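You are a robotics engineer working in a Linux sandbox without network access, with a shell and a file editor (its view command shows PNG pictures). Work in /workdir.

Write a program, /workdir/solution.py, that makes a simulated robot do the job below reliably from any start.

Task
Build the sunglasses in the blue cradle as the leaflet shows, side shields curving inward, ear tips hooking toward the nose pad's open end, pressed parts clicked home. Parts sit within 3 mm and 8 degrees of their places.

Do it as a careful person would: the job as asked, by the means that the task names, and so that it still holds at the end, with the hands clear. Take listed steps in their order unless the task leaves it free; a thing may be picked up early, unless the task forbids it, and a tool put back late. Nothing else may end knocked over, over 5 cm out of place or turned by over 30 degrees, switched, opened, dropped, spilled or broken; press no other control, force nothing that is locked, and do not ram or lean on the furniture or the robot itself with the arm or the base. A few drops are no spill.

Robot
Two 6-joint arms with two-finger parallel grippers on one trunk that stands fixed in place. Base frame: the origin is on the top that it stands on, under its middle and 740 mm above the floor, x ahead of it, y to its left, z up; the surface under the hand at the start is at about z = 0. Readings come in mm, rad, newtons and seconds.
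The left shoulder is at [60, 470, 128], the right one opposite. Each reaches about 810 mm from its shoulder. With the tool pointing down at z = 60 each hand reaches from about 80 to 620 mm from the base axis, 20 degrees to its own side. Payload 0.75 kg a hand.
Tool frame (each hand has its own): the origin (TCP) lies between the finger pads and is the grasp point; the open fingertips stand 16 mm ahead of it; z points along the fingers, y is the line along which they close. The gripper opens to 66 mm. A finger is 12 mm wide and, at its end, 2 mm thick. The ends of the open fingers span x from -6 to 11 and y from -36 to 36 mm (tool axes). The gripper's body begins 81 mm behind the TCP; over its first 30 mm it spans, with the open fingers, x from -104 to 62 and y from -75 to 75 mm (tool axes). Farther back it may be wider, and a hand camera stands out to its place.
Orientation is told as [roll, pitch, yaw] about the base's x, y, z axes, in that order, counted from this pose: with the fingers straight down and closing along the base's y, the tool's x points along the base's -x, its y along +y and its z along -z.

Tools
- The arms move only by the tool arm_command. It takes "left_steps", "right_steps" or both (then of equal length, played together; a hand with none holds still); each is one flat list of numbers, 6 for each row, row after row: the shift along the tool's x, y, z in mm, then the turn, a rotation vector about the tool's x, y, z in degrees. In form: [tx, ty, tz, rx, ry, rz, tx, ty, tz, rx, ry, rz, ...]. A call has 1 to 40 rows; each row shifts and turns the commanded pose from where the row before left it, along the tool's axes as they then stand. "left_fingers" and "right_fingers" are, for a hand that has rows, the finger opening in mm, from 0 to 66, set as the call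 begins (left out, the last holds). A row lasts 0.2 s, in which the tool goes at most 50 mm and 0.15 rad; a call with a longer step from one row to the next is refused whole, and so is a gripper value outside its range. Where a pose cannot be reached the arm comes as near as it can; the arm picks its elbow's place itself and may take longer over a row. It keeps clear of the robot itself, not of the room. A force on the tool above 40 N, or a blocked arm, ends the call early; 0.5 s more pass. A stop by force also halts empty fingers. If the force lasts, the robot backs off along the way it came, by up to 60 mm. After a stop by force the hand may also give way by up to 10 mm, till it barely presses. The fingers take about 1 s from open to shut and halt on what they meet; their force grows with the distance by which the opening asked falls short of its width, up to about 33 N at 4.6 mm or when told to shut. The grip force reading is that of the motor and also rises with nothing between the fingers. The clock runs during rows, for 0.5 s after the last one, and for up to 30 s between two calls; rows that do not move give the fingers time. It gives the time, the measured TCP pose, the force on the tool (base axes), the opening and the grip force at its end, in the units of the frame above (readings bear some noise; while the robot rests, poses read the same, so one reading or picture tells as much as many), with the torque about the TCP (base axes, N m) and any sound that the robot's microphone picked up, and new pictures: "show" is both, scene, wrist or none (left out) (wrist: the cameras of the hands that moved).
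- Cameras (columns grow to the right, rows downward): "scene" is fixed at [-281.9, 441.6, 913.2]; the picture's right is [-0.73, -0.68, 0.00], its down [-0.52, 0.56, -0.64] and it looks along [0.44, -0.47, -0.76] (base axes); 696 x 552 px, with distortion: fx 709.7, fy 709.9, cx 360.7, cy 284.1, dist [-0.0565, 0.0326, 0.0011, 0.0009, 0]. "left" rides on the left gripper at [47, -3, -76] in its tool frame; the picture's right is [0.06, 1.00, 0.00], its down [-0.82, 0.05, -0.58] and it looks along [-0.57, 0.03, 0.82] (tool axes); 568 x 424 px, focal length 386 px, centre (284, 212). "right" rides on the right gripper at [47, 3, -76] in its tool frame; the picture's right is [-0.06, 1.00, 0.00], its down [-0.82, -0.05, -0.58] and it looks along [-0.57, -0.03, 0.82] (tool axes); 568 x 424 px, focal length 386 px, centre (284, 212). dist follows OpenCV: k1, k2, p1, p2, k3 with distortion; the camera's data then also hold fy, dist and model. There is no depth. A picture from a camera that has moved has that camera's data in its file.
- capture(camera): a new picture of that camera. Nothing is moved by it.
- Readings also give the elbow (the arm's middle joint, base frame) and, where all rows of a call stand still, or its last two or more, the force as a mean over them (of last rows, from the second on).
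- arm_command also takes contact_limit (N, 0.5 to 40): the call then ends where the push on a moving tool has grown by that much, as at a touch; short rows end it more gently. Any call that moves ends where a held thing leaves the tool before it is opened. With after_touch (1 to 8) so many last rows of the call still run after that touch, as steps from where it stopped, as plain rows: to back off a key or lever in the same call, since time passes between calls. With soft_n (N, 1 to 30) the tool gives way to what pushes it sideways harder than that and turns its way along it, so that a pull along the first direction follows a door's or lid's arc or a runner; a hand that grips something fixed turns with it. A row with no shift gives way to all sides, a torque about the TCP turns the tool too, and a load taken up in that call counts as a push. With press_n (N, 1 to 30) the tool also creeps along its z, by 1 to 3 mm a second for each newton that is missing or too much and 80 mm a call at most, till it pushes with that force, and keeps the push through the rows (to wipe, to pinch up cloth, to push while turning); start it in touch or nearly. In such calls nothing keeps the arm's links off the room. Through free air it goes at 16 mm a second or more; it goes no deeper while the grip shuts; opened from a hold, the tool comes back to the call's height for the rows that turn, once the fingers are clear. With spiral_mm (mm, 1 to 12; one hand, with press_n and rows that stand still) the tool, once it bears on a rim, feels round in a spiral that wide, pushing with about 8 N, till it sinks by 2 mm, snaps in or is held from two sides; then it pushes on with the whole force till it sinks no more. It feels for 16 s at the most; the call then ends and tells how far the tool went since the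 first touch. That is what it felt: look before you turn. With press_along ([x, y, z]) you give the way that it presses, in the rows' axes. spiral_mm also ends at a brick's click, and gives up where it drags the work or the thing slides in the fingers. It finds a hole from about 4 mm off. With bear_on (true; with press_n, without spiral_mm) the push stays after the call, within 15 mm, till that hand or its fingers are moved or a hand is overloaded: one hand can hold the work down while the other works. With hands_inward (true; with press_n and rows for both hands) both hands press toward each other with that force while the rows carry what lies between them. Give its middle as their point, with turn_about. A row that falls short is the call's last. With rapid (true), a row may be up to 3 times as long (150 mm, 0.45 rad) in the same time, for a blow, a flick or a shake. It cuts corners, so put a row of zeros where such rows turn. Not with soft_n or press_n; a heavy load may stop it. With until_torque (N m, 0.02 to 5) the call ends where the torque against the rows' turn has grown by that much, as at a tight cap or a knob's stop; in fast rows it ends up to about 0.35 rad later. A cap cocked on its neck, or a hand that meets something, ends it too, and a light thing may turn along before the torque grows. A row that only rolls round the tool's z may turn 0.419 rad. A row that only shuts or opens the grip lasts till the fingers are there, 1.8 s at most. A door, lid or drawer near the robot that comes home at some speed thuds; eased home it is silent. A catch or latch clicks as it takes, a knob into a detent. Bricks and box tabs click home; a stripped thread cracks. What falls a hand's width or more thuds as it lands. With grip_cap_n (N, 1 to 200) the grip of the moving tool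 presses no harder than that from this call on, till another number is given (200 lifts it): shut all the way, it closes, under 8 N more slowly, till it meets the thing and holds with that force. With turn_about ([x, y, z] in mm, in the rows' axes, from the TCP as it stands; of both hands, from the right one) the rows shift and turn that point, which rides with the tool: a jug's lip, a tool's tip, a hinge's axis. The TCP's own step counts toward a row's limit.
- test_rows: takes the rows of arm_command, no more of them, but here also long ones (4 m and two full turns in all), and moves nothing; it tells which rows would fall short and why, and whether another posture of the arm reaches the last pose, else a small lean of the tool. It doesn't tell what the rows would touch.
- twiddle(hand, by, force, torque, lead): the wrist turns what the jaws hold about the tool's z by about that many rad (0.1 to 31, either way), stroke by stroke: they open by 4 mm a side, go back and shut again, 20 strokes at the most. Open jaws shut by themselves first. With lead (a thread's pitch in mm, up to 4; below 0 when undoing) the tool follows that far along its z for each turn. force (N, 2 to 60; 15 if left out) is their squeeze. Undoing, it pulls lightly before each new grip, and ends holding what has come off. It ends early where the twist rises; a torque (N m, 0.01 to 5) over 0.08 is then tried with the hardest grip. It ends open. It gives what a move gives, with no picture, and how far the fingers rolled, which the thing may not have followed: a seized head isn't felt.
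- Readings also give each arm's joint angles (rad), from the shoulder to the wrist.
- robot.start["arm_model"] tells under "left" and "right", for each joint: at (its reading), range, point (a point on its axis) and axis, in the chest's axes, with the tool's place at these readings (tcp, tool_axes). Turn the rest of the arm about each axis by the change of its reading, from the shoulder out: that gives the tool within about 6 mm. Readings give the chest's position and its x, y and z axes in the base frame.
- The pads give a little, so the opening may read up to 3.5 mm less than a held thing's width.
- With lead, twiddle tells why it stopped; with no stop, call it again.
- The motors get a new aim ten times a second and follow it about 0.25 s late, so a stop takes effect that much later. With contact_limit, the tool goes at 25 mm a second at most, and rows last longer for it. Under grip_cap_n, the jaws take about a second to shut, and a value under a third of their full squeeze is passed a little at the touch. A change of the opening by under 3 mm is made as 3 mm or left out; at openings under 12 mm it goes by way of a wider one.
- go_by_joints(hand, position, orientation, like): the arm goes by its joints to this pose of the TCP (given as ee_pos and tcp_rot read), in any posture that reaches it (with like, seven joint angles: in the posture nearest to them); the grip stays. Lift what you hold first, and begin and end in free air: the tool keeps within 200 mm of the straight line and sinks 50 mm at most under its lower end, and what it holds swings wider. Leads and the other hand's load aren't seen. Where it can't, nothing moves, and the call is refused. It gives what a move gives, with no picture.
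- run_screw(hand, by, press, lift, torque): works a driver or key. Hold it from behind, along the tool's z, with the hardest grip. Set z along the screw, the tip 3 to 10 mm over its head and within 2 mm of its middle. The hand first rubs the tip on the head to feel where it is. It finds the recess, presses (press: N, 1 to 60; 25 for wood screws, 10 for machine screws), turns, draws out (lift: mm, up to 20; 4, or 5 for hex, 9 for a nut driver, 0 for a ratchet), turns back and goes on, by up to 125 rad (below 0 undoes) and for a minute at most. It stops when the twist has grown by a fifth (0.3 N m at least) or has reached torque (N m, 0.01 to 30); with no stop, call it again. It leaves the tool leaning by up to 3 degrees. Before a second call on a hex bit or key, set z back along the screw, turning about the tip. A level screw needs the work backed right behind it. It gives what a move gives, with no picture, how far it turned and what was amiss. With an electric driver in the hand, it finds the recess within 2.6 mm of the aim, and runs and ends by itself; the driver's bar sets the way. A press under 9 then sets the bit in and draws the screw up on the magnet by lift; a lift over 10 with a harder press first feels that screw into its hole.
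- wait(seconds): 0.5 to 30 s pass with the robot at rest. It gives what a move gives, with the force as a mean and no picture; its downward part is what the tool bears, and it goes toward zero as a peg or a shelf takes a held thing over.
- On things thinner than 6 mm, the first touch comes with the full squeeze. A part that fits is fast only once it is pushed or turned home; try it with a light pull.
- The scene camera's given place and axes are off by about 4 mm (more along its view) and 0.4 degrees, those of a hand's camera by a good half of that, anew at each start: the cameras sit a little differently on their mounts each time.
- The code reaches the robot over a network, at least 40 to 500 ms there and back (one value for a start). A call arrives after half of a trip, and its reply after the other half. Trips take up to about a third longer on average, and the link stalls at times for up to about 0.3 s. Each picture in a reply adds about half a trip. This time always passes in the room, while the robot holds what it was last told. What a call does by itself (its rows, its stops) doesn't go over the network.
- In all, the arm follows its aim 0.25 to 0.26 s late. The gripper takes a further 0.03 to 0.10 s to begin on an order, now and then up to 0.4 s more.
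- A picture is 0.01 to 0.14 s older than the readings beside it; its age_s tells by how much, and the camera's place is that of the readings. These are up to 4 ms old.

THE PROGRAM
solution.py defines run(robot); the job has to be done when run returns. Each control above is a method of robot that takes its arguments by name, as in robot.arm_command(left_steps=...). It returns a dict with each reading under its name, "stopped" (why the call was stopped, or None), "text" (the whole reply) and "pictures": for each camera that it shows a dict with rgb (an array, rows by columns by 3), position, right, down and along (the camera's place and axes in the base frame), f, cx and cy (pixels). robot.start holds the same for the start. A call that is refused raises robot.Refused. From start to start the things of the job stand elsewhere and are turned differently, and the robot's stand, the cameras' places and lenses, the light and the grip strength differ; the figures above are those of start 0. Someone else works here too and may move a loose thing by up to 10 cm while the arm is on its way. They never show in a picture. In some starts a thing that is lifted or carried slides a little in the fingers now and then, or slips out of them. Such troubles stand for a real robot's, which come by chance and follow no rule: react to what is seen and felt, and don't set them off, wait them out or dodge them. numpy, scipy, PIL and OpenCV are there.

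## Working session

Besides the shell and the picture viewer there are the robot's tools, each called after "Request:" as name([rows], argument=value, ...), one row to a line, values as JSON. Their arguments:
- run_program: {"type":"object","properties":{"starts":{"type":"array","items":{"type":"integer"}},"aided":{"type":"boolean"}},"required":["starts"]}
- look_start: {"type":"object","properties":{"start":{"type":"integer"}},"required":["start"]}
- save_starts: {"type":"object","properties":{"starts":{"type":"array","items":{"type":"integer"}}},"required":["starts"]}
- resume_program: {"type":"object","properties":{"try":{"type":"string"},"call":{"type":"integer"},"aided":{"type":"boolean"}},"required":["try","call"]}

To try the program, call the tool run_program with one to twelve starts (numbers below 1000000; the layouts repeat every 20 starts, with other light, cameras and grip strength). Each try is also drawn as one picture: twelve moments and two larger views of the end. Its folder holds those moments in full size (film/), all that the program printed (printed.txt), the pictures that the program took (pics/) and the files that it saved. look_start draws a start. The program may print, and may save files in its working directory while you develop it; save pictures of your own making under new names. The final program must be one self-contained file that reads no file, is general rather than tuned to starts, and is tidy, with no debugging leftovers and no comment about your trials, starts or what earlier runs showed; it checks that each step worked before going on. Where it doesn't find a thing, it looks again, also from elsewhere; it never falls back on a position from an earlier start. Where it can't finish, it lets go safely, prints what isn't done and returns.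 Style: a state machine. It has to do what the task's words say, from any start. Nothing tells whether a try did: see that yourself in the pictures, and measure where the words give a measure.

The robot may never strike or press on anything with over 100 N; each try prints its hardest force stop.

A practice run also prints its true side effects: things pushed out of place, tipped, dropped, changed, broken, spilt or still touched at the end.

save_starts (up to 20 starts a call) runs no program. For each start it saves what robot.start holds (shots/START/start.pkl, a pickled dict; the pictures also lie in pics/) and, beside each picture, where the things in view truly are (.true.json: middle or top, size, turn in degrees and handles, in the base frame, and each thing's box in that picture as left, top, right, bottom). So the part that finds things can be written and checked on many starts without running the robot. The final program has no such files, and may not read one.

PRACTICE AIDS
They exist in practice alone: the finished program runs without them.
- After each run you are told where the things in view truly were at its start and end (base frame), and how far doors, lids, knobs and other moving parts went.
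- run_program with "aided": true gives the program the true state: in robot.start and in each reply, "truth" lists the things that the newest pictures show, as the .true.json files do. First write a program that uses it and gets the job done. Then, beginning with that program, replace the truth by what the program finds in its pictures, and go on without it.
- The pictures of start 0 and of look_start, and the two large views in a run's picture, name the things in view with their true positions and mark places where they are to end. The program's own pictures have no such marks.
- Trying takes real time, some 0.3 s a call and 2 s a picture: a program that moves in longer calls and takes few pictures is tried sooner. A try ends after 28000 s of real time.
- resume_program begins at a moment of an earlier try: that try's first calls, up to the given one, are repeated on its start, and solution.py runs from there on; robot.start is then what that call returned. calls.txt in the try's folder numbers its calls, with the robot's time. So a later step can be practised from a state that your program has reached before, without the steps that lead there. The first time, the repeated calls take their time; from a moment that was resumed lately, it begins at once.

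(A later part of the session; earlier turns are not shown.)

```bash
cd /workdir && cat src/c_fit.py
```

```text
# ---------------------------------------------------------------- parts in pictures

# Mean and spread of log(red / green), log(green / blue) and log brightness, by material.
TONES = dict(
    mat=((0, 0, -0.1), (0.05, 0.05, 0.33)), cradle=((-0.21, -0.21, -0.6), (0.07, 0.06, 0.33)),
    table=((0.27, 0.33, -0.45), (0.07, 0.08, 0.35)), black=((0, -0.03, -1.6), (0.08, 0.08, 0.4)),
    red=((0.85, 0.11, -0.7), (0.3, 0.1, 0.45)), blue=((-0.35, -0.5, -0.75), (0.17, 0.11, 0.45)),
    green=((-0.68, 0.53, -0.7), (0.18, 0.13, 0.45)), yellow=((0.19, 1.1, -0.7), (0.08, 0.28, 0.45)),
    orange=((0.56, 0.72, -0.6), (0.11, 0.18, 0.5)), brown=((0.22, 0.22, -1.15), (0.1, 0.13, 0.3)))

ALIKE = dict(black=('black', 'robot'), mat=('mat', 'white'), table=('table', 'wood', 'rim'))


def look_alike(materials, material):
    """Which of the materials may pass for the given one in a picture."""
    return np.isin(materials, [MATERIALS.index(name) for name in ALIKE.get(material, (material,))])


def grown(mask, pixels):
    return cv2.dilate(mask.astype(np.uint8), np.ones((2 * pixels + 1,) * 2)) > 0


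@dataclass
class View:
    """A picture, its camera's pose, and the other things that may show in it."""
    picture: Picture
    camera: np.ndarray
    others: list

    def edges(self, shape, placed):
        scene = seen_from(self.camera, [(shape, placed), *self.others])
        return self.picture.edges(scene, 0), scene[0][1]

    def behind(self, pixels):
        """The depth, the point and the material of the other things at these pixels."""
        rays = self.picture.rays(pixels)
        depth, _, material, _ = cast(seen_from(self.camera, self.others), rays)
        return depth, apply(self.camera, rays * depth[:, None]), material

    def misfits(self):
        """How badly each pixel fits each material. Light and wood vary, so the mat sets
        the white balance, and the table's tone is taken from the picture."""
        logs = np.log(cv2.GaussianBlur(self.picture.rgb.astype(np.float32), (0, 0), 0.8) + 6)
        brightness = logs.mean(2) - np.percentile(logs.mean(2), 72) - 0.25
        tone = np.dstack([-np.diff(logs, axis=2), np.maximum(brightness, -1.8)])
        v, u = np.mgrid[8:self.picture.height:16, 8:self.picture.width:16].reshape(2, -1)
        materials, tints = self.behind(np.c_[u, v])[2], {}
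        for name in ('mat', 'table'):
            samples = tone[v, u][materials == MATERIALS.index(name)] - TONES[name][0]
            tints[name] = np.median(np.vstack([samples, np.zeros((8, 3))]), axis=0)
        misfits = {}
        for name, (mean, spread) in TONES.items():
            away = (tone - np.float32(mean + tints.get(name, tints['mat'] * (1, 1, 0)))) / np.float32(spread)
            misfits[name] = 4 * np.log1p((away ** 2).sum(2) / 5) + np.log(np.prod(spread))
        return misfits

    def likeness(self, material, behind, window=np.s_[:, :]):
        """For each pixel, from -1 where it surely shows something else to 1 where it shows the material.
        Rivals other than the materials behind count as unlikely."""
        rivals = [self.misfits[name][window] + 5 * ~grown(look_alike(behind, name) | (behind < 0), 3)
                  for name in TONES.keys() - {material}]
        return np.tanh((np.min(rivals, axis=0) - self.misfits[material][window]) / 2).astype(np.float32)


class Evidence:
    """What the colours of a view say for and against a shape's silhouette, round about a pose."""

    def __init__(self, view, shape, placed, slack):
        picture, self.shape, self.view = view.picture, shape, inverse(view.camera)
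        self.picture, points = picture, apply(self.view @ placed, shape.vertices)
        pixels, depth = picture.project(points), max(points[:, 2].mean(), 30)
        limit, margin = (picture.width, picture.height), slack * picture.focal / depth
        self.corner = np.clip(pixels.min(0) - margin, 0, np.subtract(limit, 4)).astype(int)
        far = np.clip(pixels.max(0) + margin, self.corner + 4, limit).astype(int)
        self.step = 1 + int(np.prod(far - self.corner) > 150 ** 2)
        window = np.s_[self.corner[1]:far[1]:self.step, self.corner[0]:far[0]:self.step]
        v, u = np.mgrid[window]
        met, spots, materials = view.behind(np.c_[u.ravel(), v.ravel()])
        materials = materials.reshape(u.shape)
        nearer = (met < points[:, 2].max()) & (spots[:, 2] > bottom(shape, placed) + 3)
        self.weights = view.likeness(shape.material, materials, window)
        self.weights = (self.weights + cv2.dilate(self.weights, np.ones((3, 3)))) / 2
        self.weights[grown(nearer.reshape(u.shape), 1) & (self.weights < 0)] = 0
        self.weights[grown(look_alike(materials, shape.material), 1)] = 0
        outline = cv2.morphologyEx(self.covered(placed), cv2.MORPH_GRADIENT, np.ones((2, 2)))
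        self.unit = 6 / max(outline.sum(), 60)

    def covered(self, placed):
        pixels = self.picture.project(apply(self.view @ placed, self.shape.vertices))
        pixels = np.round((pixels - self.corner) / self.step * 8).astype(np.int32)
        mask = np.zeros(self.weights.shape, np.uint8)
        for solid in np.split(pixels, self.shape.starts[1:]):
            cv2.fillConvexPoly(mask, cv2.convexHull(solid), 1, shift=3)
        return mask

    def score(self, placed):
        return self.unit * float(np.vdot(self.weights, self.covered(placed)))

    def filled(self, placed):
        """The share of the silhouette that has the shape's colour, of what can be judged."""
        weights = self.weights[self.covered(placed) > 0]
        return np.maximum(weights, 0).sum() / max(np.abs(weights).sum(), 10)


def spread_about(spreads, axes=np.eye(4)):
    """The root of the covariance of a twist, from spreads along other axes (their pose in the part)."""
    carry = np.kron(np.eye(2), axes[:3, :3])
    carry[:3, 3:] = np.cross(axes[:3, 3], axes[:3, :3].T).T
    return carry * np.asarray(spreads)


def search(evidence, guess, spread, rounds=14, count=40):
    """The pose near a guess whose silhouettes the colours bear out best, by an evolving sample."""
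    def merit(u):
        return sum(e.score(guess @ from_twist(spread @ u)) for e in evidence) - 0.5 * u @ u

    random = np.random.default_rng(0)
    mean, covariance, best = np.zeros(6), np.eye(6), (merit(np.zeros(6)), np.zeros(6))
    ranks = np.log(count // 4 + 0.5) - np.log(np.arange(count // 4) + 1)
    ranks /= ranks.sum()
    for _ in range(rounds):
        samples = mean + random.standard_normal((count, 6)) @ np.linalg.cholesky(covariance).T
        merits = np.array([merit(u) for u in samples])
        order = np.argsort(-merits)[:len(ranks)]
        if merits[order[0]] > best[0]:
            best = merits[order[0]], samples[order[0]]
        steps = samples[order] - mean
        mean, covariance = mean + ranks @ steps, 0.45 * covariance + 0.55 * (steps.T * ranks) @ steps
    return best[0], guess @ from_twist(spread @ best[1])


def refine(shape, guess, spread, views, start=None, radii=(4, 3, 2, 2, 2)):
    """Fits a shape's edges to the views, held near a guess by its spread."""
    placed, information = guess if start is None else start, np.linalg.inv(spread @ spread.T)
    for radius in radii:
        matrix, vector = information.copy(), -information @ to_twist(inverse(guess) @ placed)
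        for view in views:
            edges, seen = view.edges(shape, placed)
            if len(edges.points) > 3:
                more = view.picture.equations(edges, seen, radius)
                matrix, vector = matrix + more[0], vector + more[1]
        placed = placed @ from_twist(np.linalg.solve(matrix, vector))
    return placed


def agreement(shape, placed, views, within=1.0, inner=False):
    """The share of a shape's outline, or of its inner edges, that the views show in its place."""
    agreed = []
    for view in views:
        edges, seen = view.edges(shape, placed)
        agreed += list(view.picture.agreement(edges.where(edges.outline != inner), seen, within))
    return sum(agreed) / max(len(agreed), 15)


def best_of(scored, count):
    return sorted(scored, key=lambda entry: -entry[0])[:count]


def recognise(shape, middle, floors, views):
    """Fits a shape that lies somehow near a point, at one of some heights. Gives the pose that explains
    the views best, or None where it explains them badly, and its lead over the best other way to lie."""
    evidence = [Evidence(view, shape, shift(middle - shape.middle), shape.radius + 6) for view in views]
    spread = spread_about([4, 4, 3, 0.25, 0.25, 0.25], shift(shape.middle))
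    starts = []
    for face, floor in itertools.product(shape.resting_faces, floors):
        poses = [lying(shape, face, yaw, middle, floor) for yaw in np.arange(0, 360, 30) * DEG]
        starts += best_of([search(evidence, placed, spread * 0.6, 4, 16) for placed in poses], 2)
    starts = best_of([search(evidence, placed, spread, 10, 32) for _, placed in best_of(starts, 12)], 4)
    flips = [turned_about(shape.middle, np.pi * axis) for axis in (0 * X, X, Y, Z)]
    starts += [search(evidence, starts[0][1] @ flip, spread * 0.5, 6, 24) for flip in flips]
    fits = [refine(shape, start, spread, views) for _, start in starts]
    merits = [sum(e.score(placed) for e in evidence) / len(views) / 10 + agreement(shape, placed, views)
              + 0.5 * agreement(shape, placed, views, inner=True) for placed in fits]
    best = fits[np.argmax(merits)]
    rivals = [merit for merit, placed in zip(merits, fits) if apart(shape, best, placed) > 3]
    shown = borne_out(agreement(shape, best, views, 1.5), np.median([e.filled(best) for e in evidence]))
    return best if shown else None, max(merits) - max(rivals, default=0)


def apart(shape, here, there):
    """How far a shape at one pose stands out from itself at another."""
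    return np.linalg.norm(apply(here, shape.points)[:, None] - apply(there, shape.points), axis=2).min(1).max()


def borne_out(outline, filled):
    """Whether these shares of a shape's outline and of its colour show that it is there."""
    return outline > 0.6 or (outline > 0.2 and filled > 0.75)


def track(shape, guess, spread, view):
    """Fits a shape to one view, near a guess; gives None where the view does not show it there."""
    evidence = Evidence(view, shape, guess, 14)
    fits = [refine(shape, guess, spread, [view], search([evidence], guess, spread)[1]),
            refine(shape, guess, spread, [view], radii=(8, 6, 4, 3, 2, 2))]
    merits = [(agreement(shape, placed, [view], 1.5), evidence.filled(placed)) for placed in fits]
    best = int(np.argmax([outline + 2 * filled for outline, filled in merits]))
    return fits[best] if borne_out(*merits[best]) else None


def blobs(view, shape):
    """Patches of a shape's colour that the other things in a view do not explain, as (merit, middle)."""
    picture = view.picture
    v, u = np.mgrid[2:picture.height:4, 2:picture.width:4]
    depth, spots, materials = (cv2.resize(a.reshape(*u.shape, -1).astype(np.float32), (picture.width, picture.height),
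                                          interpolation=cv2.INTER_NEAREST)
                               for a in view.behind(np.c_[u.ravel(), v.ravel()]))
    likeness = view.likeness(shape.material, materials)
    hidden = grown((materials < 0) | (spots[..., 2] > 40) | look_alike(materials, shape.material)
                   | look_alike(materials, 'robot'), 6)
    mask = cv2.morphologyEx(((likeness > 0.2) & ~hidden).astype(np.uint8), cv2.MORPH_OPEN, np.ones((2, 2)))
    count, labels = cv2.connectedComponents(grown(mask, 2).astype(np.uint8))
    sides = np.sort(np.ptp(shape.vertices, axis=0))
    found = []
    for patch in ((labels == k) & (mask > 0) for k in range(1, count)):
        pixels = np.argwhere(patch)[:, ::-1]
        scale = np.median(depth[patch]) / picture.focal
        share = len(pixels) * scale ** 2 / (0.5 * sides[1] * sides[2])
        if 0.15 < share < 2.5 and np.ptp(pixels, axis=0).max() * scale < 2.6 * shape.radius:
            ray = view.camera[:3, :3] @ picture.rays([pixels.mean(0)])[0]
            height = np.median(spots[patch][:, 2]) + sides[0] / 2
            whole = picture.contains(pixels, 2).all() and not (grown(patch, 2) & hidden).any()
            found.append((likeness[patch].mean() * min(share, 1) * (1 if whole else 0.5),
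                          view.camera[:3, 3] + ray * (height - view.camera[2, 3]) / ray[2]))
    return found


def sightings(shape, views):
    """The points at which views show a shape's colour unexplained, the best attested first."""
    found = [(merit, point, view) for view in views for merit, point in blobs(view, shape)]
    points = []
    while found:
        first = best_of(found, 1)[0][1]
        group = [entry for entry in found if size(entry[1] - first) < shape.radius]
        found = [entry for entry in found if size(entry[1] - first) >= shape.radius]
        matrix, vector = 0.02 * np.eye(3), 0.02 * first
        for merit, point, view in group:
            ray = unit(point - view.camera[:3, 3])
            across = merit * (np.eye(3) - np.outer(ray, ray))
            matrix, vector = matrix + across, vector + across @ point
        points.append((sum(merit for merit, _, _ in group), np.linalg.solve(matrix, vector)))
    return [point for _, point in best_of(points, len(points))]


# ---------------------------------------------------------------- board and leaflet from above

CELL = 4.0


def ground(middle, cells, height):
    """The points of a level square grid."""
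    grid = (np.arange(2 * cells + 1) - cells) * CELL
    return np.stack([*np.meshgrid(grid + middle[0], grid + middle[1]), np.full((len(grid),) * 2, height)], axis=-1)


def from_above(picture, camera, plane, hiding):
    """A picture laid on a grid of points: its colours, and 1 where nothing hides the grid."""
    points = apply(inverse(camera), plane.reshape(-1, 3))
    pixels = np.where(points[:, 2:] > 50, picture.project(points), -9).reshape(len(plane), -1, 2).astype(np.float32)
    free = ~grown(picture.silhouette(seen_from(camera, hiding)), 8)
    return (cv2.remap(cv2.GaussianBlur(picture.rgb, (0, 0), 1.5), pixels, None, cv2.INTER_LINEAR),
            cv2.remap(free.astype(np.float32), pixels, None, cv2.INTER_NEAREST))


def best_match(seen, model, plane, yaws):
    """Slides and turns a square model over a map of the table; gives the best score and its pose."""
    half, matches = len(model) // 2, []
    for yaw in yaws:
        template = cv2.warpAffine(model, cv2.getRotationMatrix2D((half, half), -float(yaw), 1), model.shape[:2])
        _, score, _, (column, row) = cv2.minMaxLoc(cv2.matchTemplate(seen, template, cv2.TM_CCORR))
        matches.append((score, pose(turn(yaw * DEG * Z), (*plane[row + half, column + half, :2], 0))))
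    return best_of(matches, 1)[0]


def guess_board(picture, camera):
    """The likeliest pose of the board in a picture taken from above."""
    def features(rgb, weight):
        logs = np.log(rgb.astype(np.float32) + 10)
        both = np.dstack([logs[..., 1], 2 * (logs[..., 2] - logs[..., 0])]) * weight[..., None]
        mean = cv2.GaussianBlur(both, (0, 0), 6) / (cv2.GaussianBlur(weight, (0, 0), 6)[..., None] + 1e-3)
        return np.clip(both - mean * weight[..., None], -0.4, 0.4)

    plane, patch = ground(camera[:3, 3], 140, 14.0), ground((0, 0), 70, 14.0)
    seen = from_above(picture, camera, plane, fingers_at(camera @ inverse(MOUNTS[picture.side]), picture.gap))
    above = pose(TOOL_DOWN, (0, 0, 3000))
    material = cast(seen_from(above, [(shape, IDENTITY) for shape in (BOARD, FRAME, TABLE)]),
                    apply(inverse(above), patch.reshape(-1, 3)) / 2986)[2]
    model = PALETTE[np.where(material < 0, MATERIALS.index('table'), material)].reshape(patch.shape)
    return best_match(features(*seen), features(model, np.ones(patch.shape[:2], np.float32)), plane,
                      range(0, 360, 5))[1]


def find_leaflet(views):
    """The pose of the leaflet, from the line where its pale page meets the wood; None if no view shows it."""
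    plane, pale, count = ground((450, 0), 170, 0.0), 0, 0
    for view in views:
        hiding = [(shape, placed) for shape, placed in view.others if shape not in (TABLE, LEAFLET)]
        rgb, valid = from_above(view.picture, view.camera, plane, hiding)
        logs = np.log(rgb.astype(np.float32) + 10)
        valid *= rgb.min(2) < 245
        pale, count = pale + valid * np.tanh((0.28 - logs[..., 0] + logs[..., 2]) / 0.1), count + valid
    x, y, _ = np.moveaxis(ground((0, 0), 62, 0.0), 2, 0)
    page = (x > 0) & (x < 20) & (np.abs(y) < 210)
    model = 2.0 * page - ((np.abs(x) < 20) & (np.abs(y) < 240))
    seen = pale / np.maximum(count, 1)
    score, foot = best_match((seen + (count > 0)).astype(np.float32), model.astype(np.float32), plane, range(-60, 61, 2))
    return foot @ shift(96, 0, 0) if score > 0.3 * page.sum() else None
```

```bash
cd /workdir && cat src/b_vision.py; cat dev/lib.py; cat dev/plans.sh; cat dev/t_plan.py
```

```text
# ---------------------------------------------------------------- pictures and edges

def cast(scene, rays):
    """What each camera ray meets first in a list of (shape, pose in the camera):
    its depth, the index in the list, the material and the surface normal."""
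    depth, normal = np.full(len(rays), 1e4), np.zeros((len(rays), 3))
    body, material = np.full(len(rays), -1), np.full(len(rays), -1)
    directions = rays / np.linalg.norm(rays, axis=1, keepdims=True)
    for index, (shape, placed) in enumerate(scene):
        origin, local = inverse(placed)[:3, 3], rays @ placed[:3, :3]
        centres = apply(placed, shape.centres)
        near = (directions @ centres.T) ** 2 >= (centres ** 2).sum(1) - shape.radii ** 2
        for solid in np.nonzero(near.any(0))[0]:
            chosen, planes = np.nonzero(near[:, solid])[0], shape.planes[solid]
            slope = local[chosen] @ planes[:, :3].T
            slope[np.abs(slope) < 1e-12] = 1e-12
            reach = -(planes[:, :3] @ origin + planes[:, 3]) / slope
            entries = np.where(slope < 0, reach, -1e9)
            enter, leave = entries.max(1), np.where(slope > 0, reach, 1e9).min(1)
            hit = (enter <= leave) & (enter > 0) & (enter < depth[chosen])
            met = chosen[hit]
            depth[met], body[met], material[met] = enter[hit], index, shape.materials[solid]
            normal[met] = planes[entries[hit].argmax(1), :3] @ placed[:3, :3].T
    return depth, body, material, normal


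@dataclass
class Edges:
    """Visible edge samples of a shape: points in its frame, their normals in the picture,
    and the materials to either side."""
    points: np.ndarray
    normals: np.ndarray
    materials: np.ndarray

    def where(self, chosen):
        return Edges(self.points[chosen], self.normals[chosen], self.materials[chosen])

    @property
    def outline(self):
        return self.materials[:, 0] != self.materials[:, 1]


class Picture:
    """A hand camera's picture, with the readings of that hand."""

    def __init__(self, data, side, reading, gap):
        self.rgb = np.asarray(data['rgb'])[..., :3]
        self.smooth = cv2.GaussianBlur(np.sqrt(self.rgb.astype(np.float32)), (0, 0), 0.7)
        self.height, self.width = self.rgb.shape[:2]
        self.focal, self.centre = data['f'], np.array([data['cx'], data['cy']]) - 0.5
        self.side, self.reading, self.gap = side, reading, gap
        self.camera, self.shows_board = None, False         # the camera's pose on the board

    def project(self, points):
        return points[:, :2] / np.maximum(points[:, 2:], 1) * self.focal + self.centre

    def rays(self, pixels):
        return np.c_[(np.asarray(pixels) - self.centre) / self.focal, np.ones(len(pixels))]

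    def contains(self, pixels, border=4):
        return ((pixels > border) & (pixels < (self.width - 1 - border, self.height - 1 - border))).all(1)

    def edges(self, scene, index):
        shape, placed = scene[index]
        points = apply(placed, shape.points)
        pixels = self.project(points)
        along = self.project(points + 0.1 * shape.tangents @ placed[:3, :3].T) - pixels
        length = np.linalg.norm(along, axis=1)
        seen = (points[:, 2] > 15) & self.contains(pixels) & (length * points[:, 2] > 0.025 * self.focal)
        own, depth, pixels = shape.points[seen], points[seen, 2], pixels[seen]
        normals = along[seen] @ [[0, 1], [-1, 0]] / length[seen, None]
        probes = np.vstack([pixels + offset * normals for offset in (-0.3, 0.3, -2, 2)])
        met, body, material, facing = (a.reshape(4, len(own), *a.shape[1:]) for a in cast(scene, self.rays(probes)))
        visible = ((np.abs(met[:2] - depth) < 1.2) & (body[:2] == index)).any(0) & (met[:2].min(0) > depth - 1.2)
        marked = (material[0] != material[1]) | ((facing[0] * facing[1]).sum(1) < 0.8) | (np.abs(met[0] - met[1]) > 3)
        clean = (material[:2] == material[2:]).all(0)
        return Edges(own, normals, material[:2].T).where(visible & marked & clean)

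    def contrasts(self, edges):
        """The direction in colour of the step across each edge; zero where that is not known."""
        step = np.sqrt(PALETTE[edges.materials[:, 1]]) - np.sqrt(PALETTE[edges.materials[:, 0]])
        length = np.linalg.norm(step, axis=1, keepdims=True)
        known = (length > 1.5) & (edges.materials >= 0).all(1, keepdims=True)
        return known * step / np.maximum(length, 1e-6)

    def match(self, edges, placed, radius):
        """How far along its normal the picture shows each edge, and how clearly (0 to 1)."""
        count = len(edges.points)
        if not count:
            return np.zeros(0), np.zeros(0)
        pixels, normals = self.project(apply(placed, edges.points)), edges.normals
        steps = np.arange(-radius - 1, radius + 1.01, 0.5)
        profile = 0
        for aside in (-1, 0, 1):
            grid = (pixels + aside * normals @ [[0, 1], [-1, 0]])[:, None] + steps[:, None] * normals[:, None]
            profile = profile + cv2.remap(self.smooth, grid.astype(np.float32), None, cv2.INTER_LINEAR,
                                          borderMode=cv2.BORDER_REPLICATE) / 3
        slope, steps = profile[:, 2:] - profile[:, :-2], steps[1:-1]
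        strength, contrast = np.linalg.norm(slope, axis=2), self.contrasts(edges)
        agrees = ((slope * contrast[:, None]).sum(2) > 0.3 * strength) | ~contrast.any(1)[:, None]
        peak = np.pad((strength[:, 1:-1] >= strength[:, :-2]) & (strength[:, 1:-1] > strength[:, 2:]), ((0, 0), (1, 1)))
        merit = peak * agrees * np.sqrt(strength) * np.exp(-0.5 * (steps / (0.8 * radius)) ** 2)
        rows, best = np.arange(count), np.clip(merit.argmax(1), 1, len(steps) - 2)
        before, top, after = (strength[rows, best + k] for k in (-1, 0, 1))
        fine = np.clip(0.5 * (before - after) / np.minimum(before - 2 * top + after, -1e-6), -0.5, 0.5)
        return steps[best] + 0.5 * fine, (merit[rows, best] > 0) * np.clip((top - 0.08) / 0.6, 0, 1)

    def equations(self, edges, placed, radius, samples=50):
        """Normal equations for the twist, in the shape's own frame, that lays its edges on the picture's.
        Neighbouring samples err alike, so all together count as no more than so many samples."""
        if radius > 3:
            edges = edges.where(edges.outline)
        offsets, clarity = self.match(edges, placed, radius)
        points = apply(placed, edges.points)
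        gradient = np.c_[edges.normals, -(edges.normals * points[:, :2]).sum(1) / points[:, 2]]
        gradient = (gradient * self.focal / points[:, 2:]) @ placed[:3, :3]
        jacobian = np.c_[gradient, np.cross(edges.points, gradient)]
        weight = clarity ** 2 / (1 + (3 * offsets / radius) ** 2) * np.where(edges.outline, 1, 0.4)
        weight *= min(1, samples / max(weight.sum(), 1)) / (0.25 * radius) ** 2
        return jacobian.T @ (weight[:, None] * jacobian), jacobian.T @ (weight * offsets)

    def agreement(self, edges, placed, within=1.0):
        """For each edge sample, whether the picture shows it in its place."""
        offsets, clarity = self.match(edges, placed, 2)
        return (np.abs(offsets) < within) & (clarity > 0.1)

    def best_offset(self, edges, placed, reach, turns=(0,), scales=(1,)):
        """Searches the picture for an outline; gives the pixels where its samples fit best."""
        contrast = self.contrasts(edges).astype(np.float32)
        pixels = self.project(apply(placed, edges.points))
        slack, half = 20, int(reach) // 2
        border = 2 * (half + slack) + 2
        blurred = cv2.GaussianBlur(self.smooth, (0, 0), 2.0)
        dx, dy = (np.pad(cv2.Sobel(blurred, cv2.CV_32F, *order) / 8, ((border, border), (border, border), (0, 0)))
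                  [::2, ::2] for order in ((1, 0), (0, 1)))
        useful = np.nonzero(contrast.any(1))[0]
        useful = useful[np.unique(np.round(pixels[useful] / 5), axis=0, return_index=True)[1]]
        if len(useful) < 6:
            return pixels
        maps = []
        for k in useful:
            u, v = np.round((pixels[k] + border) / 2).astype(int)
            window = np.s_[v - half - slack:v + half + slack + 1, u - half - slack:u + half + slack + 1]
            maps.append(np.clip((dx[window] * edges.normals[k, 0] + dy[window] * edges.normals[k, 1]) @ contrast[k],
                                -0.15, 0.35))
        middle, best = pixels[useful].mean(0), (-np.inf, pixels)
        for rotation, scale in itertools.product(turns, scales):
            moved = (pixels - middle) @ turn(rotation * Z)[:2, :2].T * scale + middle
            starts = np.clip(np.round((moved - pixels)[useful] / 2).astype(int), -slack, slack) + slack
            total = sum(m[v:v + 2 * half + 1, u:u + 2 * half + 1] for m, (u, v) in zip(maps, starts))
            if total.max() > best[0]:
                row, column = np.unravel_index(total.argmax(), total.shape)
                best = total.max(), moved + 2 * (np.array([column, row]) - half)
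        return best[1]

    def point_equations(self, own, placed, pixels, spread):
        """Normal equations for the twist that brings a shape's points to the given pixels."""
        points = apply(placed, own)
        matrix, vector = np.zeros((6, 6)), np.zeros(6)
        for axis in (0, 1):
            gradient = np.c_[np.tile(np.eye(2)[axis], (len(own), 1)), -points[:, axis] / points[:, 2]]
            gradient = (gradient * self.focal / points[:, 2:]) @ placed[:3, :3]
            jacobian = np.c_[gradient, np.cross(own, gradient)]
            matrix += jacobian.T @ jacobian
            vector += jacobian.T @ (pixels - self.project(points))[:, axis]
        return matrix / (len(own) * spread ** 2), vector / (len(own) * spread ** 2)

    def silhouette(self, scene, scale=1.0, corner=(0, 0), extent=None):
        """The pixels that a scene covers, in a window of the picture drawn at a scale."""
        width, height = extent or (self.width, self.height)
        mask = np.zeros((height, width), np.uint8)
        for shape, placed in scene:
            for corners in shape.corners:
                points = apply(placed, corners)
                front, behind = points[points[:, 2] >= 5], points[points[:, 2] < 5]
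                if len(front):
                    cuts = [a + (b - a) * (a[2] - 5) / (a[2] - b[2]) for a in front for b in behind]
                    pixels = (self.project(np.vstack([front, *cuts])) - corner + 0.5) * scale - 0.5
                    hull = cv2.convexHull(np.round(pixels * 8).astype(np.int32))
                    cv2.fillConvexPoly(mask, hull, 1, shift=3)
        return mask > 0


def seen_from(camera, scene):
    view = inverse(camera)
    return [(shape, view @ placed) for shape, placed in scene]


# ---------------------------------------------------------------- calibration

class Calibration:
    """A Kalman filter over what the readings do not tell: for each arm the zeros of its joints,
    the seat of its camera and the play that is left, and the places of board and frame."""
    JOINTS, SEAT, PLAY = ({1: slice(k, k + 6), -1: slice(k + 18, k + 24)} for k in (0, 6, 12))
    BOARD, FRAME = slice(36, 42), slice(42, 48)
    PLAY_SPREAD = np.array([0.4, 0.4, 0.4, 0.004, 0.004, 0.003])
    BOARD_SPREAD = np.array([50, 50, 0.2, 1e-4, 1e-4, 0.2])

    def __init__(self):
        arm = np.r_[0.025, 0.02, 0.02, 0.05, 0.04, 0.04, 1.5, 1.5, 2.2, [0.005] * 3, self.PLAY_SPREAD]
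        spread = np.r_[arm, arm, self.BOARD_SPREAD, 0.3, 0.3, 0.05, 1e-4, 1e-4, 0.005]
        self.state, self.covariance = np.zeros(48), np.diag(spread ** 2)
        self.origin = np.eye(4)
        self.posture = {}

    def tool(self, side, reading, state=None):
        """Where the tool truly is at a reading."""
        state = self.state if state is None else state
        return forward(side, backward(side, reading) + state[self.JOINTS[side]]) @ from_twist(state[self.PLAY[side]])

    def joints(self, side, tool):
        """The joint readings at which the tool truly has this pose."""
        return backward(side, tool @ inverse(from_twist(self.state[self.PLAY[side]]))) - self.state[self.JOINTS[side]]

    def mount(self, side, state=None):
        return MOUNTS[side] @ from_twist((self.state if state is None else state)[self.SEAT[side]])

    def board(self, state=None):
        return self.origin @ from_twist((self.state if state is None else state)[self.BOARD])

    def frame(self, state=None):
        return self.board(state) @ from_twist((self.state if state is None else state)[self.FRAME])

    def loosen(self, block, spread):
        self.covariance[block, block] += np.diag(np.square(spread))

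    def after_contact(self, slide=1.0):
        """A push may have shifted the board on the table and the frame in its cradle."""
        self.loosen(self.BOARD, [slide, slide, 0, 0, 0, slide / 200])
        self.loosen(self.FRAME, [0.3, 0.3, 0, 0, 0, 0.004])

    def moved(self, side, reading):
        """The play found in one posture says less about another, the more the two differ."""
        joints, block = backward(side, reading), self.PLAY[side]
        kept = 0.9 * np.exp(-size(joints - self.posture.get(side, joints)) / 0.5)
        self.posture[side] = joints
        self.state[block] *= kept
        self.covariance[block] *= kept
        self.covariance[:, block] *= kept
        self.loosen(block, self.PLAY_SPREAD * np.sqrt(1 - kept ** 2))

    def in_camera(self, picture, state):
        """The poses of board, frame and tool in a picture's camera."""
        hand = inverse(self.mount(picture.side, state))
        view = hand @ inverse(self.tool(picture.side, picture.reading, state))
        return dict(board=view @ self.board(state), frame=view @ self.frame(state), hand=hand)

    def jacobians(self, picture, state):
        at = self.in_camera(picture, state)
        result = {name: np.zeros((6, 48)) for name in at}
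        for k in np.r_[self.JOINTS[picture.side], self.SEAT[picture.side], self.PLAY[picture.side], 36:48]:
            nudged = self.in_camera(picture, state + 1e-4 * np.eye(48)[k])
            for name in at:
                result[name][:, k] = to_twist(inverse(at[name]) @ nudged[name]) / 1e-4
        return result

    def solve(self, state, jacobians, equations):
        """One Gauss-Newton step from state, for equations given as (carrier, matrix, vector)."""
        information = np.linalg.inv(self.covariance)
        vector = information @ (self.state - state)
        for name, matrix, part in equations:
            information = information + jacobians[name].T @ matrix @ jacobians[name]
            vector = vector + jacobians[name].T @ part
        covariance = np.linalg.inv(information)
        return state + covariance @ vector, (covariance + covariance.T) / 2

    def see_fingers(self, picture):
        """Finds the camera's seat from the outline of the open fingers."""
        state = self.state
        jacobians = self.jacobians(picture, state)
        for radius in (0, 6, 4, 3, 2, 2):
            hand = self.in_camera(picture, state)['hand']
            scene = fingers_at(hand, picture.gap)
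            found = [picture.edges(scene, k) for k in (0, 1)]
            edges = Edges(np.vstack([e.points + [0, s * picture.gap / 2, 0] for e, s in zip(found, (-1, 1))]),
                          np.vstack([e.normals for e in found]), np.vstack([e.materials for e in found]))
            edges = edges.where(edges.outline)
            edges.materials[edges.materials < 0] = MATERIALS.index('mat')
            if radius:
                equations = picture.equations(edges, hand, radius, 20)
            else:
                pixels = picture.best_offset(edges, hand, 24, scales=(0.96, 0.98, 1, 1.02, 1.04))
                equations = picture.point_equations(edges.points, hand, pixels, 1.0)
            state, covariance = self.solve(state, jacobians, [('hand', *equations)])
        fits = picture.agreement(edges, self.in_camera(picture, state)['hand']).mean() > 0.7
        if fits:
            self.state, self.covariance = state, covariance
        return fits

    def fit_board(self, picture, standing, held, search):
        """Fits the edges of board and frame, first searching so many pixels around. Gives the share
        of their outline that then agrees, its number of samples, the state and the covariance."""
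        state, names = self.state, ('board', 'frame')
        for radius in ((0, 8, 6, 4, 3, 2, 2) if search else (5, 3, 2, 2)):
            at = self.in_camera(picture, state)
            if radius not in (2, 4, 6):
                scene = [(BOARD, at['board']), (FRAME, at['frame']), *fingers_at(at['hand'], picture.gap),
                         *seen_from(inverse(at['board']), standing), *seen_from(inverse(at['hand']), held)]
                edges = {name: picture.edges(scene, k) for k, name in enumerate(names)}
                jacobians = self.jacobians(picture, state)
                if sum(e.outline.sum() for e in edges.values()) < 20:
                    return 0.0, 0, self.state, self.covariance
            if radius:
                equations = [(name, *picture.equations(edges[name], at[name], radius)) for name in names]
            else:
                both = Edges(*(np.vstack([getattr(e, field) for e in edges.values()])
                               for field in ('points', 'normals', 'materials')))
                pixels = picture.best_offset(both, at['board'], search, np.arange(-4, 5, 2) * DEG * search / 50,
                                             1 + np.array([-0.04, 0, 0.04]) * search / 50)
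                equations = [('board', *picture.point_equations(both.points, at['board'], pixels, 1.0))]
            state, covariance = self.solve(state, jacobians, equations)
        at = self.in_camera(picture, state)
        agreed = np.hstack([picture.agreement(e.where(e.outline), at[name]) for name, e in edges.items()])
        return agreed.mean(), len(agreed), state, covariance

    def see_board(self, picture, standing, held):
        """Takes a picture into the filter, given what stands around (poses on the board) and what the
        hand holds (poses in the tool). Searches wider, and lets the board have slid, only where it must."""
        self.moved(picture.side, picture.reading)
        before, best = self.covariance, (0.55, None)
        for search, slide, doubt in ((0, 0, 0), (24, 0, 0.05), (50, 6, 0.12)):
            self.covariance = before.copy()
            self.loosen(self.BOARD, [slide, slide, 0, 0, 0, slide / 200])
            share, count, *estimate = self.fit_board(picture, standing, held, search)
            if share - doubt > best[0]:
                best = share - doubt, estimate
            if not count or best[0] > 0.75:
                break
        self.state, self.covariance = best[1] or (self.state, before)
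        picture.shows_board = best[1] is not None
        picture.camera = inverse(self.in_camera(picture, self.state)['board'])

    def place_board(self, placed):
        """Forgets where the board was and starts from a guess."""
        self.origin, self.state[self.BOARD] = placed, 0
        self.covariance[self.BOARD], self.covariance[:, self.BOARD] = 0, 0
        self.loosen(self.BOARD, self.BOARD_SPREAD)
import glob,pickle,sys,time,types
_src=''.join(open(f).read() for f in sorted(glob.glob('/workdir/src/[a-f]_*.py')))
exec(compile(_src,'/tmp/all.py','exec'),globals()); open('/tmp/all.py','w').write(_src)
np.set_printoptions(precision=2,suppress=True,linewidth=200)
def load(s):
    out,truth=pickle.load(open(f'/workdir/data/d{s}.pkl','rb')); pics=[]
    for d in out:
        p=Picture(dict(rgb=d['rgb'],f=d['f'],cx=d['c'][0]+.5,cy=d['c'][1]+.5),d['side'],d['reading'],d['gap'])
        p.tool,p.camera,p.board,p.frame,p.tag,p.at=d['tool'],d['camera'],d['board'],d['frame'],d['tag'],d.get('at'); pics.append(p)
    return pics,truth
def overlay(pic,scene,ks=None,z=2):
    im=cv2.resize(np.ascontiguousarray(pic.rgb),None,fx=z,fy=z,interpolation=cv2.INTER_CUBIC)
    for k in (ks if ks is not None else range(len(scene))):
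        e=pic.edges(scene,k)
        for p,o in zip(pic.project(apply(scene[k][1],e.points)),e.outline):
            cv2.circle(im,tuple(int(v) for v in ((p+.5)*z-.5)*16),12,(255,0,255) if o else (0,255,0),-1,cv2.LINE_AA,4)
    return im
def tile(ims,cols,name):
    h=max(i.shape[0] for i in ims); w=max(i.shape[1] for i in ims); rows=-(-len(ims)//cols)
    W=np.zeros((h*rows,w*cols,3),np.uint8)
    for k,i in enumerate(ims): W[h*(k//cols):h*(k//cols)+i.shape[0],w*(k%cols):w*(k%cols)+i.shape[1]]=i
    cv2.imwrite(name,W[...,::-1],[1,90])
def label(im,t):
    im=np.ascontiguousarray(im); cv2.putText(im,str(t),(3,12),0,.42,(255,255,0),1,cv2.LINE_AA); return im
def stored(B):
    sc=[]
    for sd,(c1,c2) in ((1,('blue','yellow')),(-1,('red','green'))):
        sc+=[(lens_shape(),B@shift(-75,130*sd,21)),(temple_shape(c1),B@shift(35,135*sd,9)),(tip_shape(c2),B@shift(35,205*sd,15))]
    return sc
def replay(pics):
    cal=Calibration()
    pics.sort(key=lambda p:p.at is not None)
    for k,p in enumerate(pics):
        if p.tag=='s0':
            cal.see_fingers(p)
            if k==0: cal.place_board(guess_board(p,cal.tool(p.side,p.reading)@cal.mount(p.side)))
        cal.see_board(p,stored(IDENTITY),[]); p.board,p.frame=cal.board(),cal.frame(); p.mount=cal.mount(p.side)
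    return cal
def view_of(p,extra=()):
    B=p.board
    return View(p,p.camera,[(BOARD,IDENTITY),(FRAME,inverse(B)@p.frame),(TABLE,inverse(B)),(STANDS,inverse(B)),*fingers_at(p.camera@inverse(p.mount),p.gap),*stored(IDENTITY),*extra])
(timeout 550 python3 dev/t_plan.py "$1[::2]" > /tmp/a.txt &  timeout 550 python3 dev/t_plan.py "$1[1::2]" > /tmp/b.txt; wait); cat /tmp/a.txt /tmp/b.txt | sort -n | sed -E 's/[lr]lens:. x42 t0>0 c[34] \| //g; s/ \| (yellow|green):. y9 t0>0 c[34]//g; s/ \| (red|blue):. x12 t1?0>1?0 c[34]//g'
import os; os.environ['OMP_NUM_THREADS']=os.environ['OPENBLAS_NUM_THREADS']='1'
exec(open('/workdir/dev/lib.py').read())
class R:
    def __init__(s,n): s.start=pickle.load(open(f'/workdir/shots/{n}/start.pkl','rb'))
def build(n):
    pics,truth=load(n); W=World(R(n)); y0=np.mean([t['centre'][1] for t in truth if 'lens' in t['name']]); W.calibration.origin=shift(195,y0,0); W.board_found=True
    for a in W.arms: a.reading=pose(tool_rotation(0),(260,400*a.side,230))
    lf=[t for t in truth if 'leaflet' in t['name']][0]; W.furniture.append((LEAFLET,pose(turn((lf['yaw']+90)*DEG*Z),(*lf['centre'][:2],0))))
    for p in W.parts:
        if p.store is not None: p.carrier,p.local=W.board,p.store
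    L=pickle.load(open('/workdir/data/loose.pkl','rb'))[n]
    sh=sorted([m for k,m in L if k=='shield'],key=lambda m:-m[1,3])
    for p,m in zip([p for p in W.parts if 'shield' in p.name],sh): p.carrier,p.local=W.board,m
    p=W.parts[2]; p.carrier,p.local=W.board,[m for k,m in L if k=='nose'][0]
    return W
def tilt(t): return angle(t[:3,2],-Z)
def show(W,p,pl,dt):
    a,b=p.placed@pl.grasp.hand,pl.target@pl.grasp.hand
    return f"{p.name}:{pl.arm.name[0]} {'xyz'[np.abs(pl.grasp.pinch.axis).argmax()]}{pl.grasp.pinch.width:.0f} t{tilt(a)/DEG:.0f}>{tilt(b)/DEG:.0f} c{pl.cost:.0f}"+(f" [{dt:.0f}s]" if dt>1.5 else '')+('' if pl.symmetry is not None else f" REST tilt {angle(pl.target[:3,2],Z)/DEG:.0f}")+(' SYM' if pl.symmetry is not None and pl.symmetry is not p.kind.symmetries[0] else '')
if __name__=='__main__':
  for n in eval(sys.argv[1]):
    W=build(n); out=[]
    for p in W.parts:
        for k in range(4):
            t0=time.time(); pl=W.plan(p,p.placed,W.picks(p,p.placed))
            if not pl: out.append(p.name+':NONE'); break
            out.append(show(W,p,pl,time.time()-t0))
            if pl.symmetry is not None: break
            p.ride(W.board,pl.settled)
        p.carrier,p.local=W.frame,p.place
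    print(n,' | '.join(out).replace('left ','l').replace('right ','r').replace(' temple','').replace(' ear tip','').replace(' pad',''),flush=True)
```

```bash
cd /workdir && ls runs/032_start34 | head -30; ls runs/032_start34/film; ls shots | head -30; ls shots/14 shots/14/pics
```

```text
calls.txt
film
film.png
log.txt
o001_board.jpg
o002_board.jpg
o003_board.jpg
o004_board.jpg
o005_board.jpg
o006_board.jpg
o007_board.jpg
o008_board.jpg
o009_rec.jpg
o010_rec.jpg
o012_1brown.jpg
o013_1brown.jpg
o014_1brown.jpg
o015_1brown.jpg
o016_1brown.jpg
o017_1brown.jpg
o018_1brown.jpg
o020_1brown.jpg
o021_1brown.jpg
o022_1brown.jpg
o023_1brown.jpg
o024_1brown.jpg
o025_1brown.jpg
o026_1brown.jpg
o028_1orange.jpg
o029_1orange.jpg
00_0s.png
01_24s.png
02_49s.png
03_90s.png
04_114s.png
05_142s.png
06_178s.png
07_225s.png
08_282s.png
09_388s.png
10_481s.png
11_589s.png
0
1
10
11
12
13
14
15
16
17
18
19
2
3
4
5
6
7
8
9
shots/14:
pics
start.pkl

shots/14/pics:
000_left.json
000_left.png
000_left.true.json
000_right.json
000_right.png
000_right.true.json
000_scene.json
000_scene.png
000_scene.true.json
```

```bash
cd /workdir && python3 - <<'E'
import cv2,numpy as np
ims=[cv2.resize(cv2.imread(f'shots/{n}/pics/000_scene.png'),None,fx=.55,fy=.55,interpolation=cv2.INTER_AREA) for n in range(20)]
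for n,i in enumerate(ims): cv2.putText(i,str(n),(5,20),0,.7,(0,255,255),2)
cv2.imwrite('/tmp/m.jpg',np.vstack([np.hstack(ims[r*5:r*5+5]) for r in range(4)]),[1,85])
E
```

```text
(no output)
```

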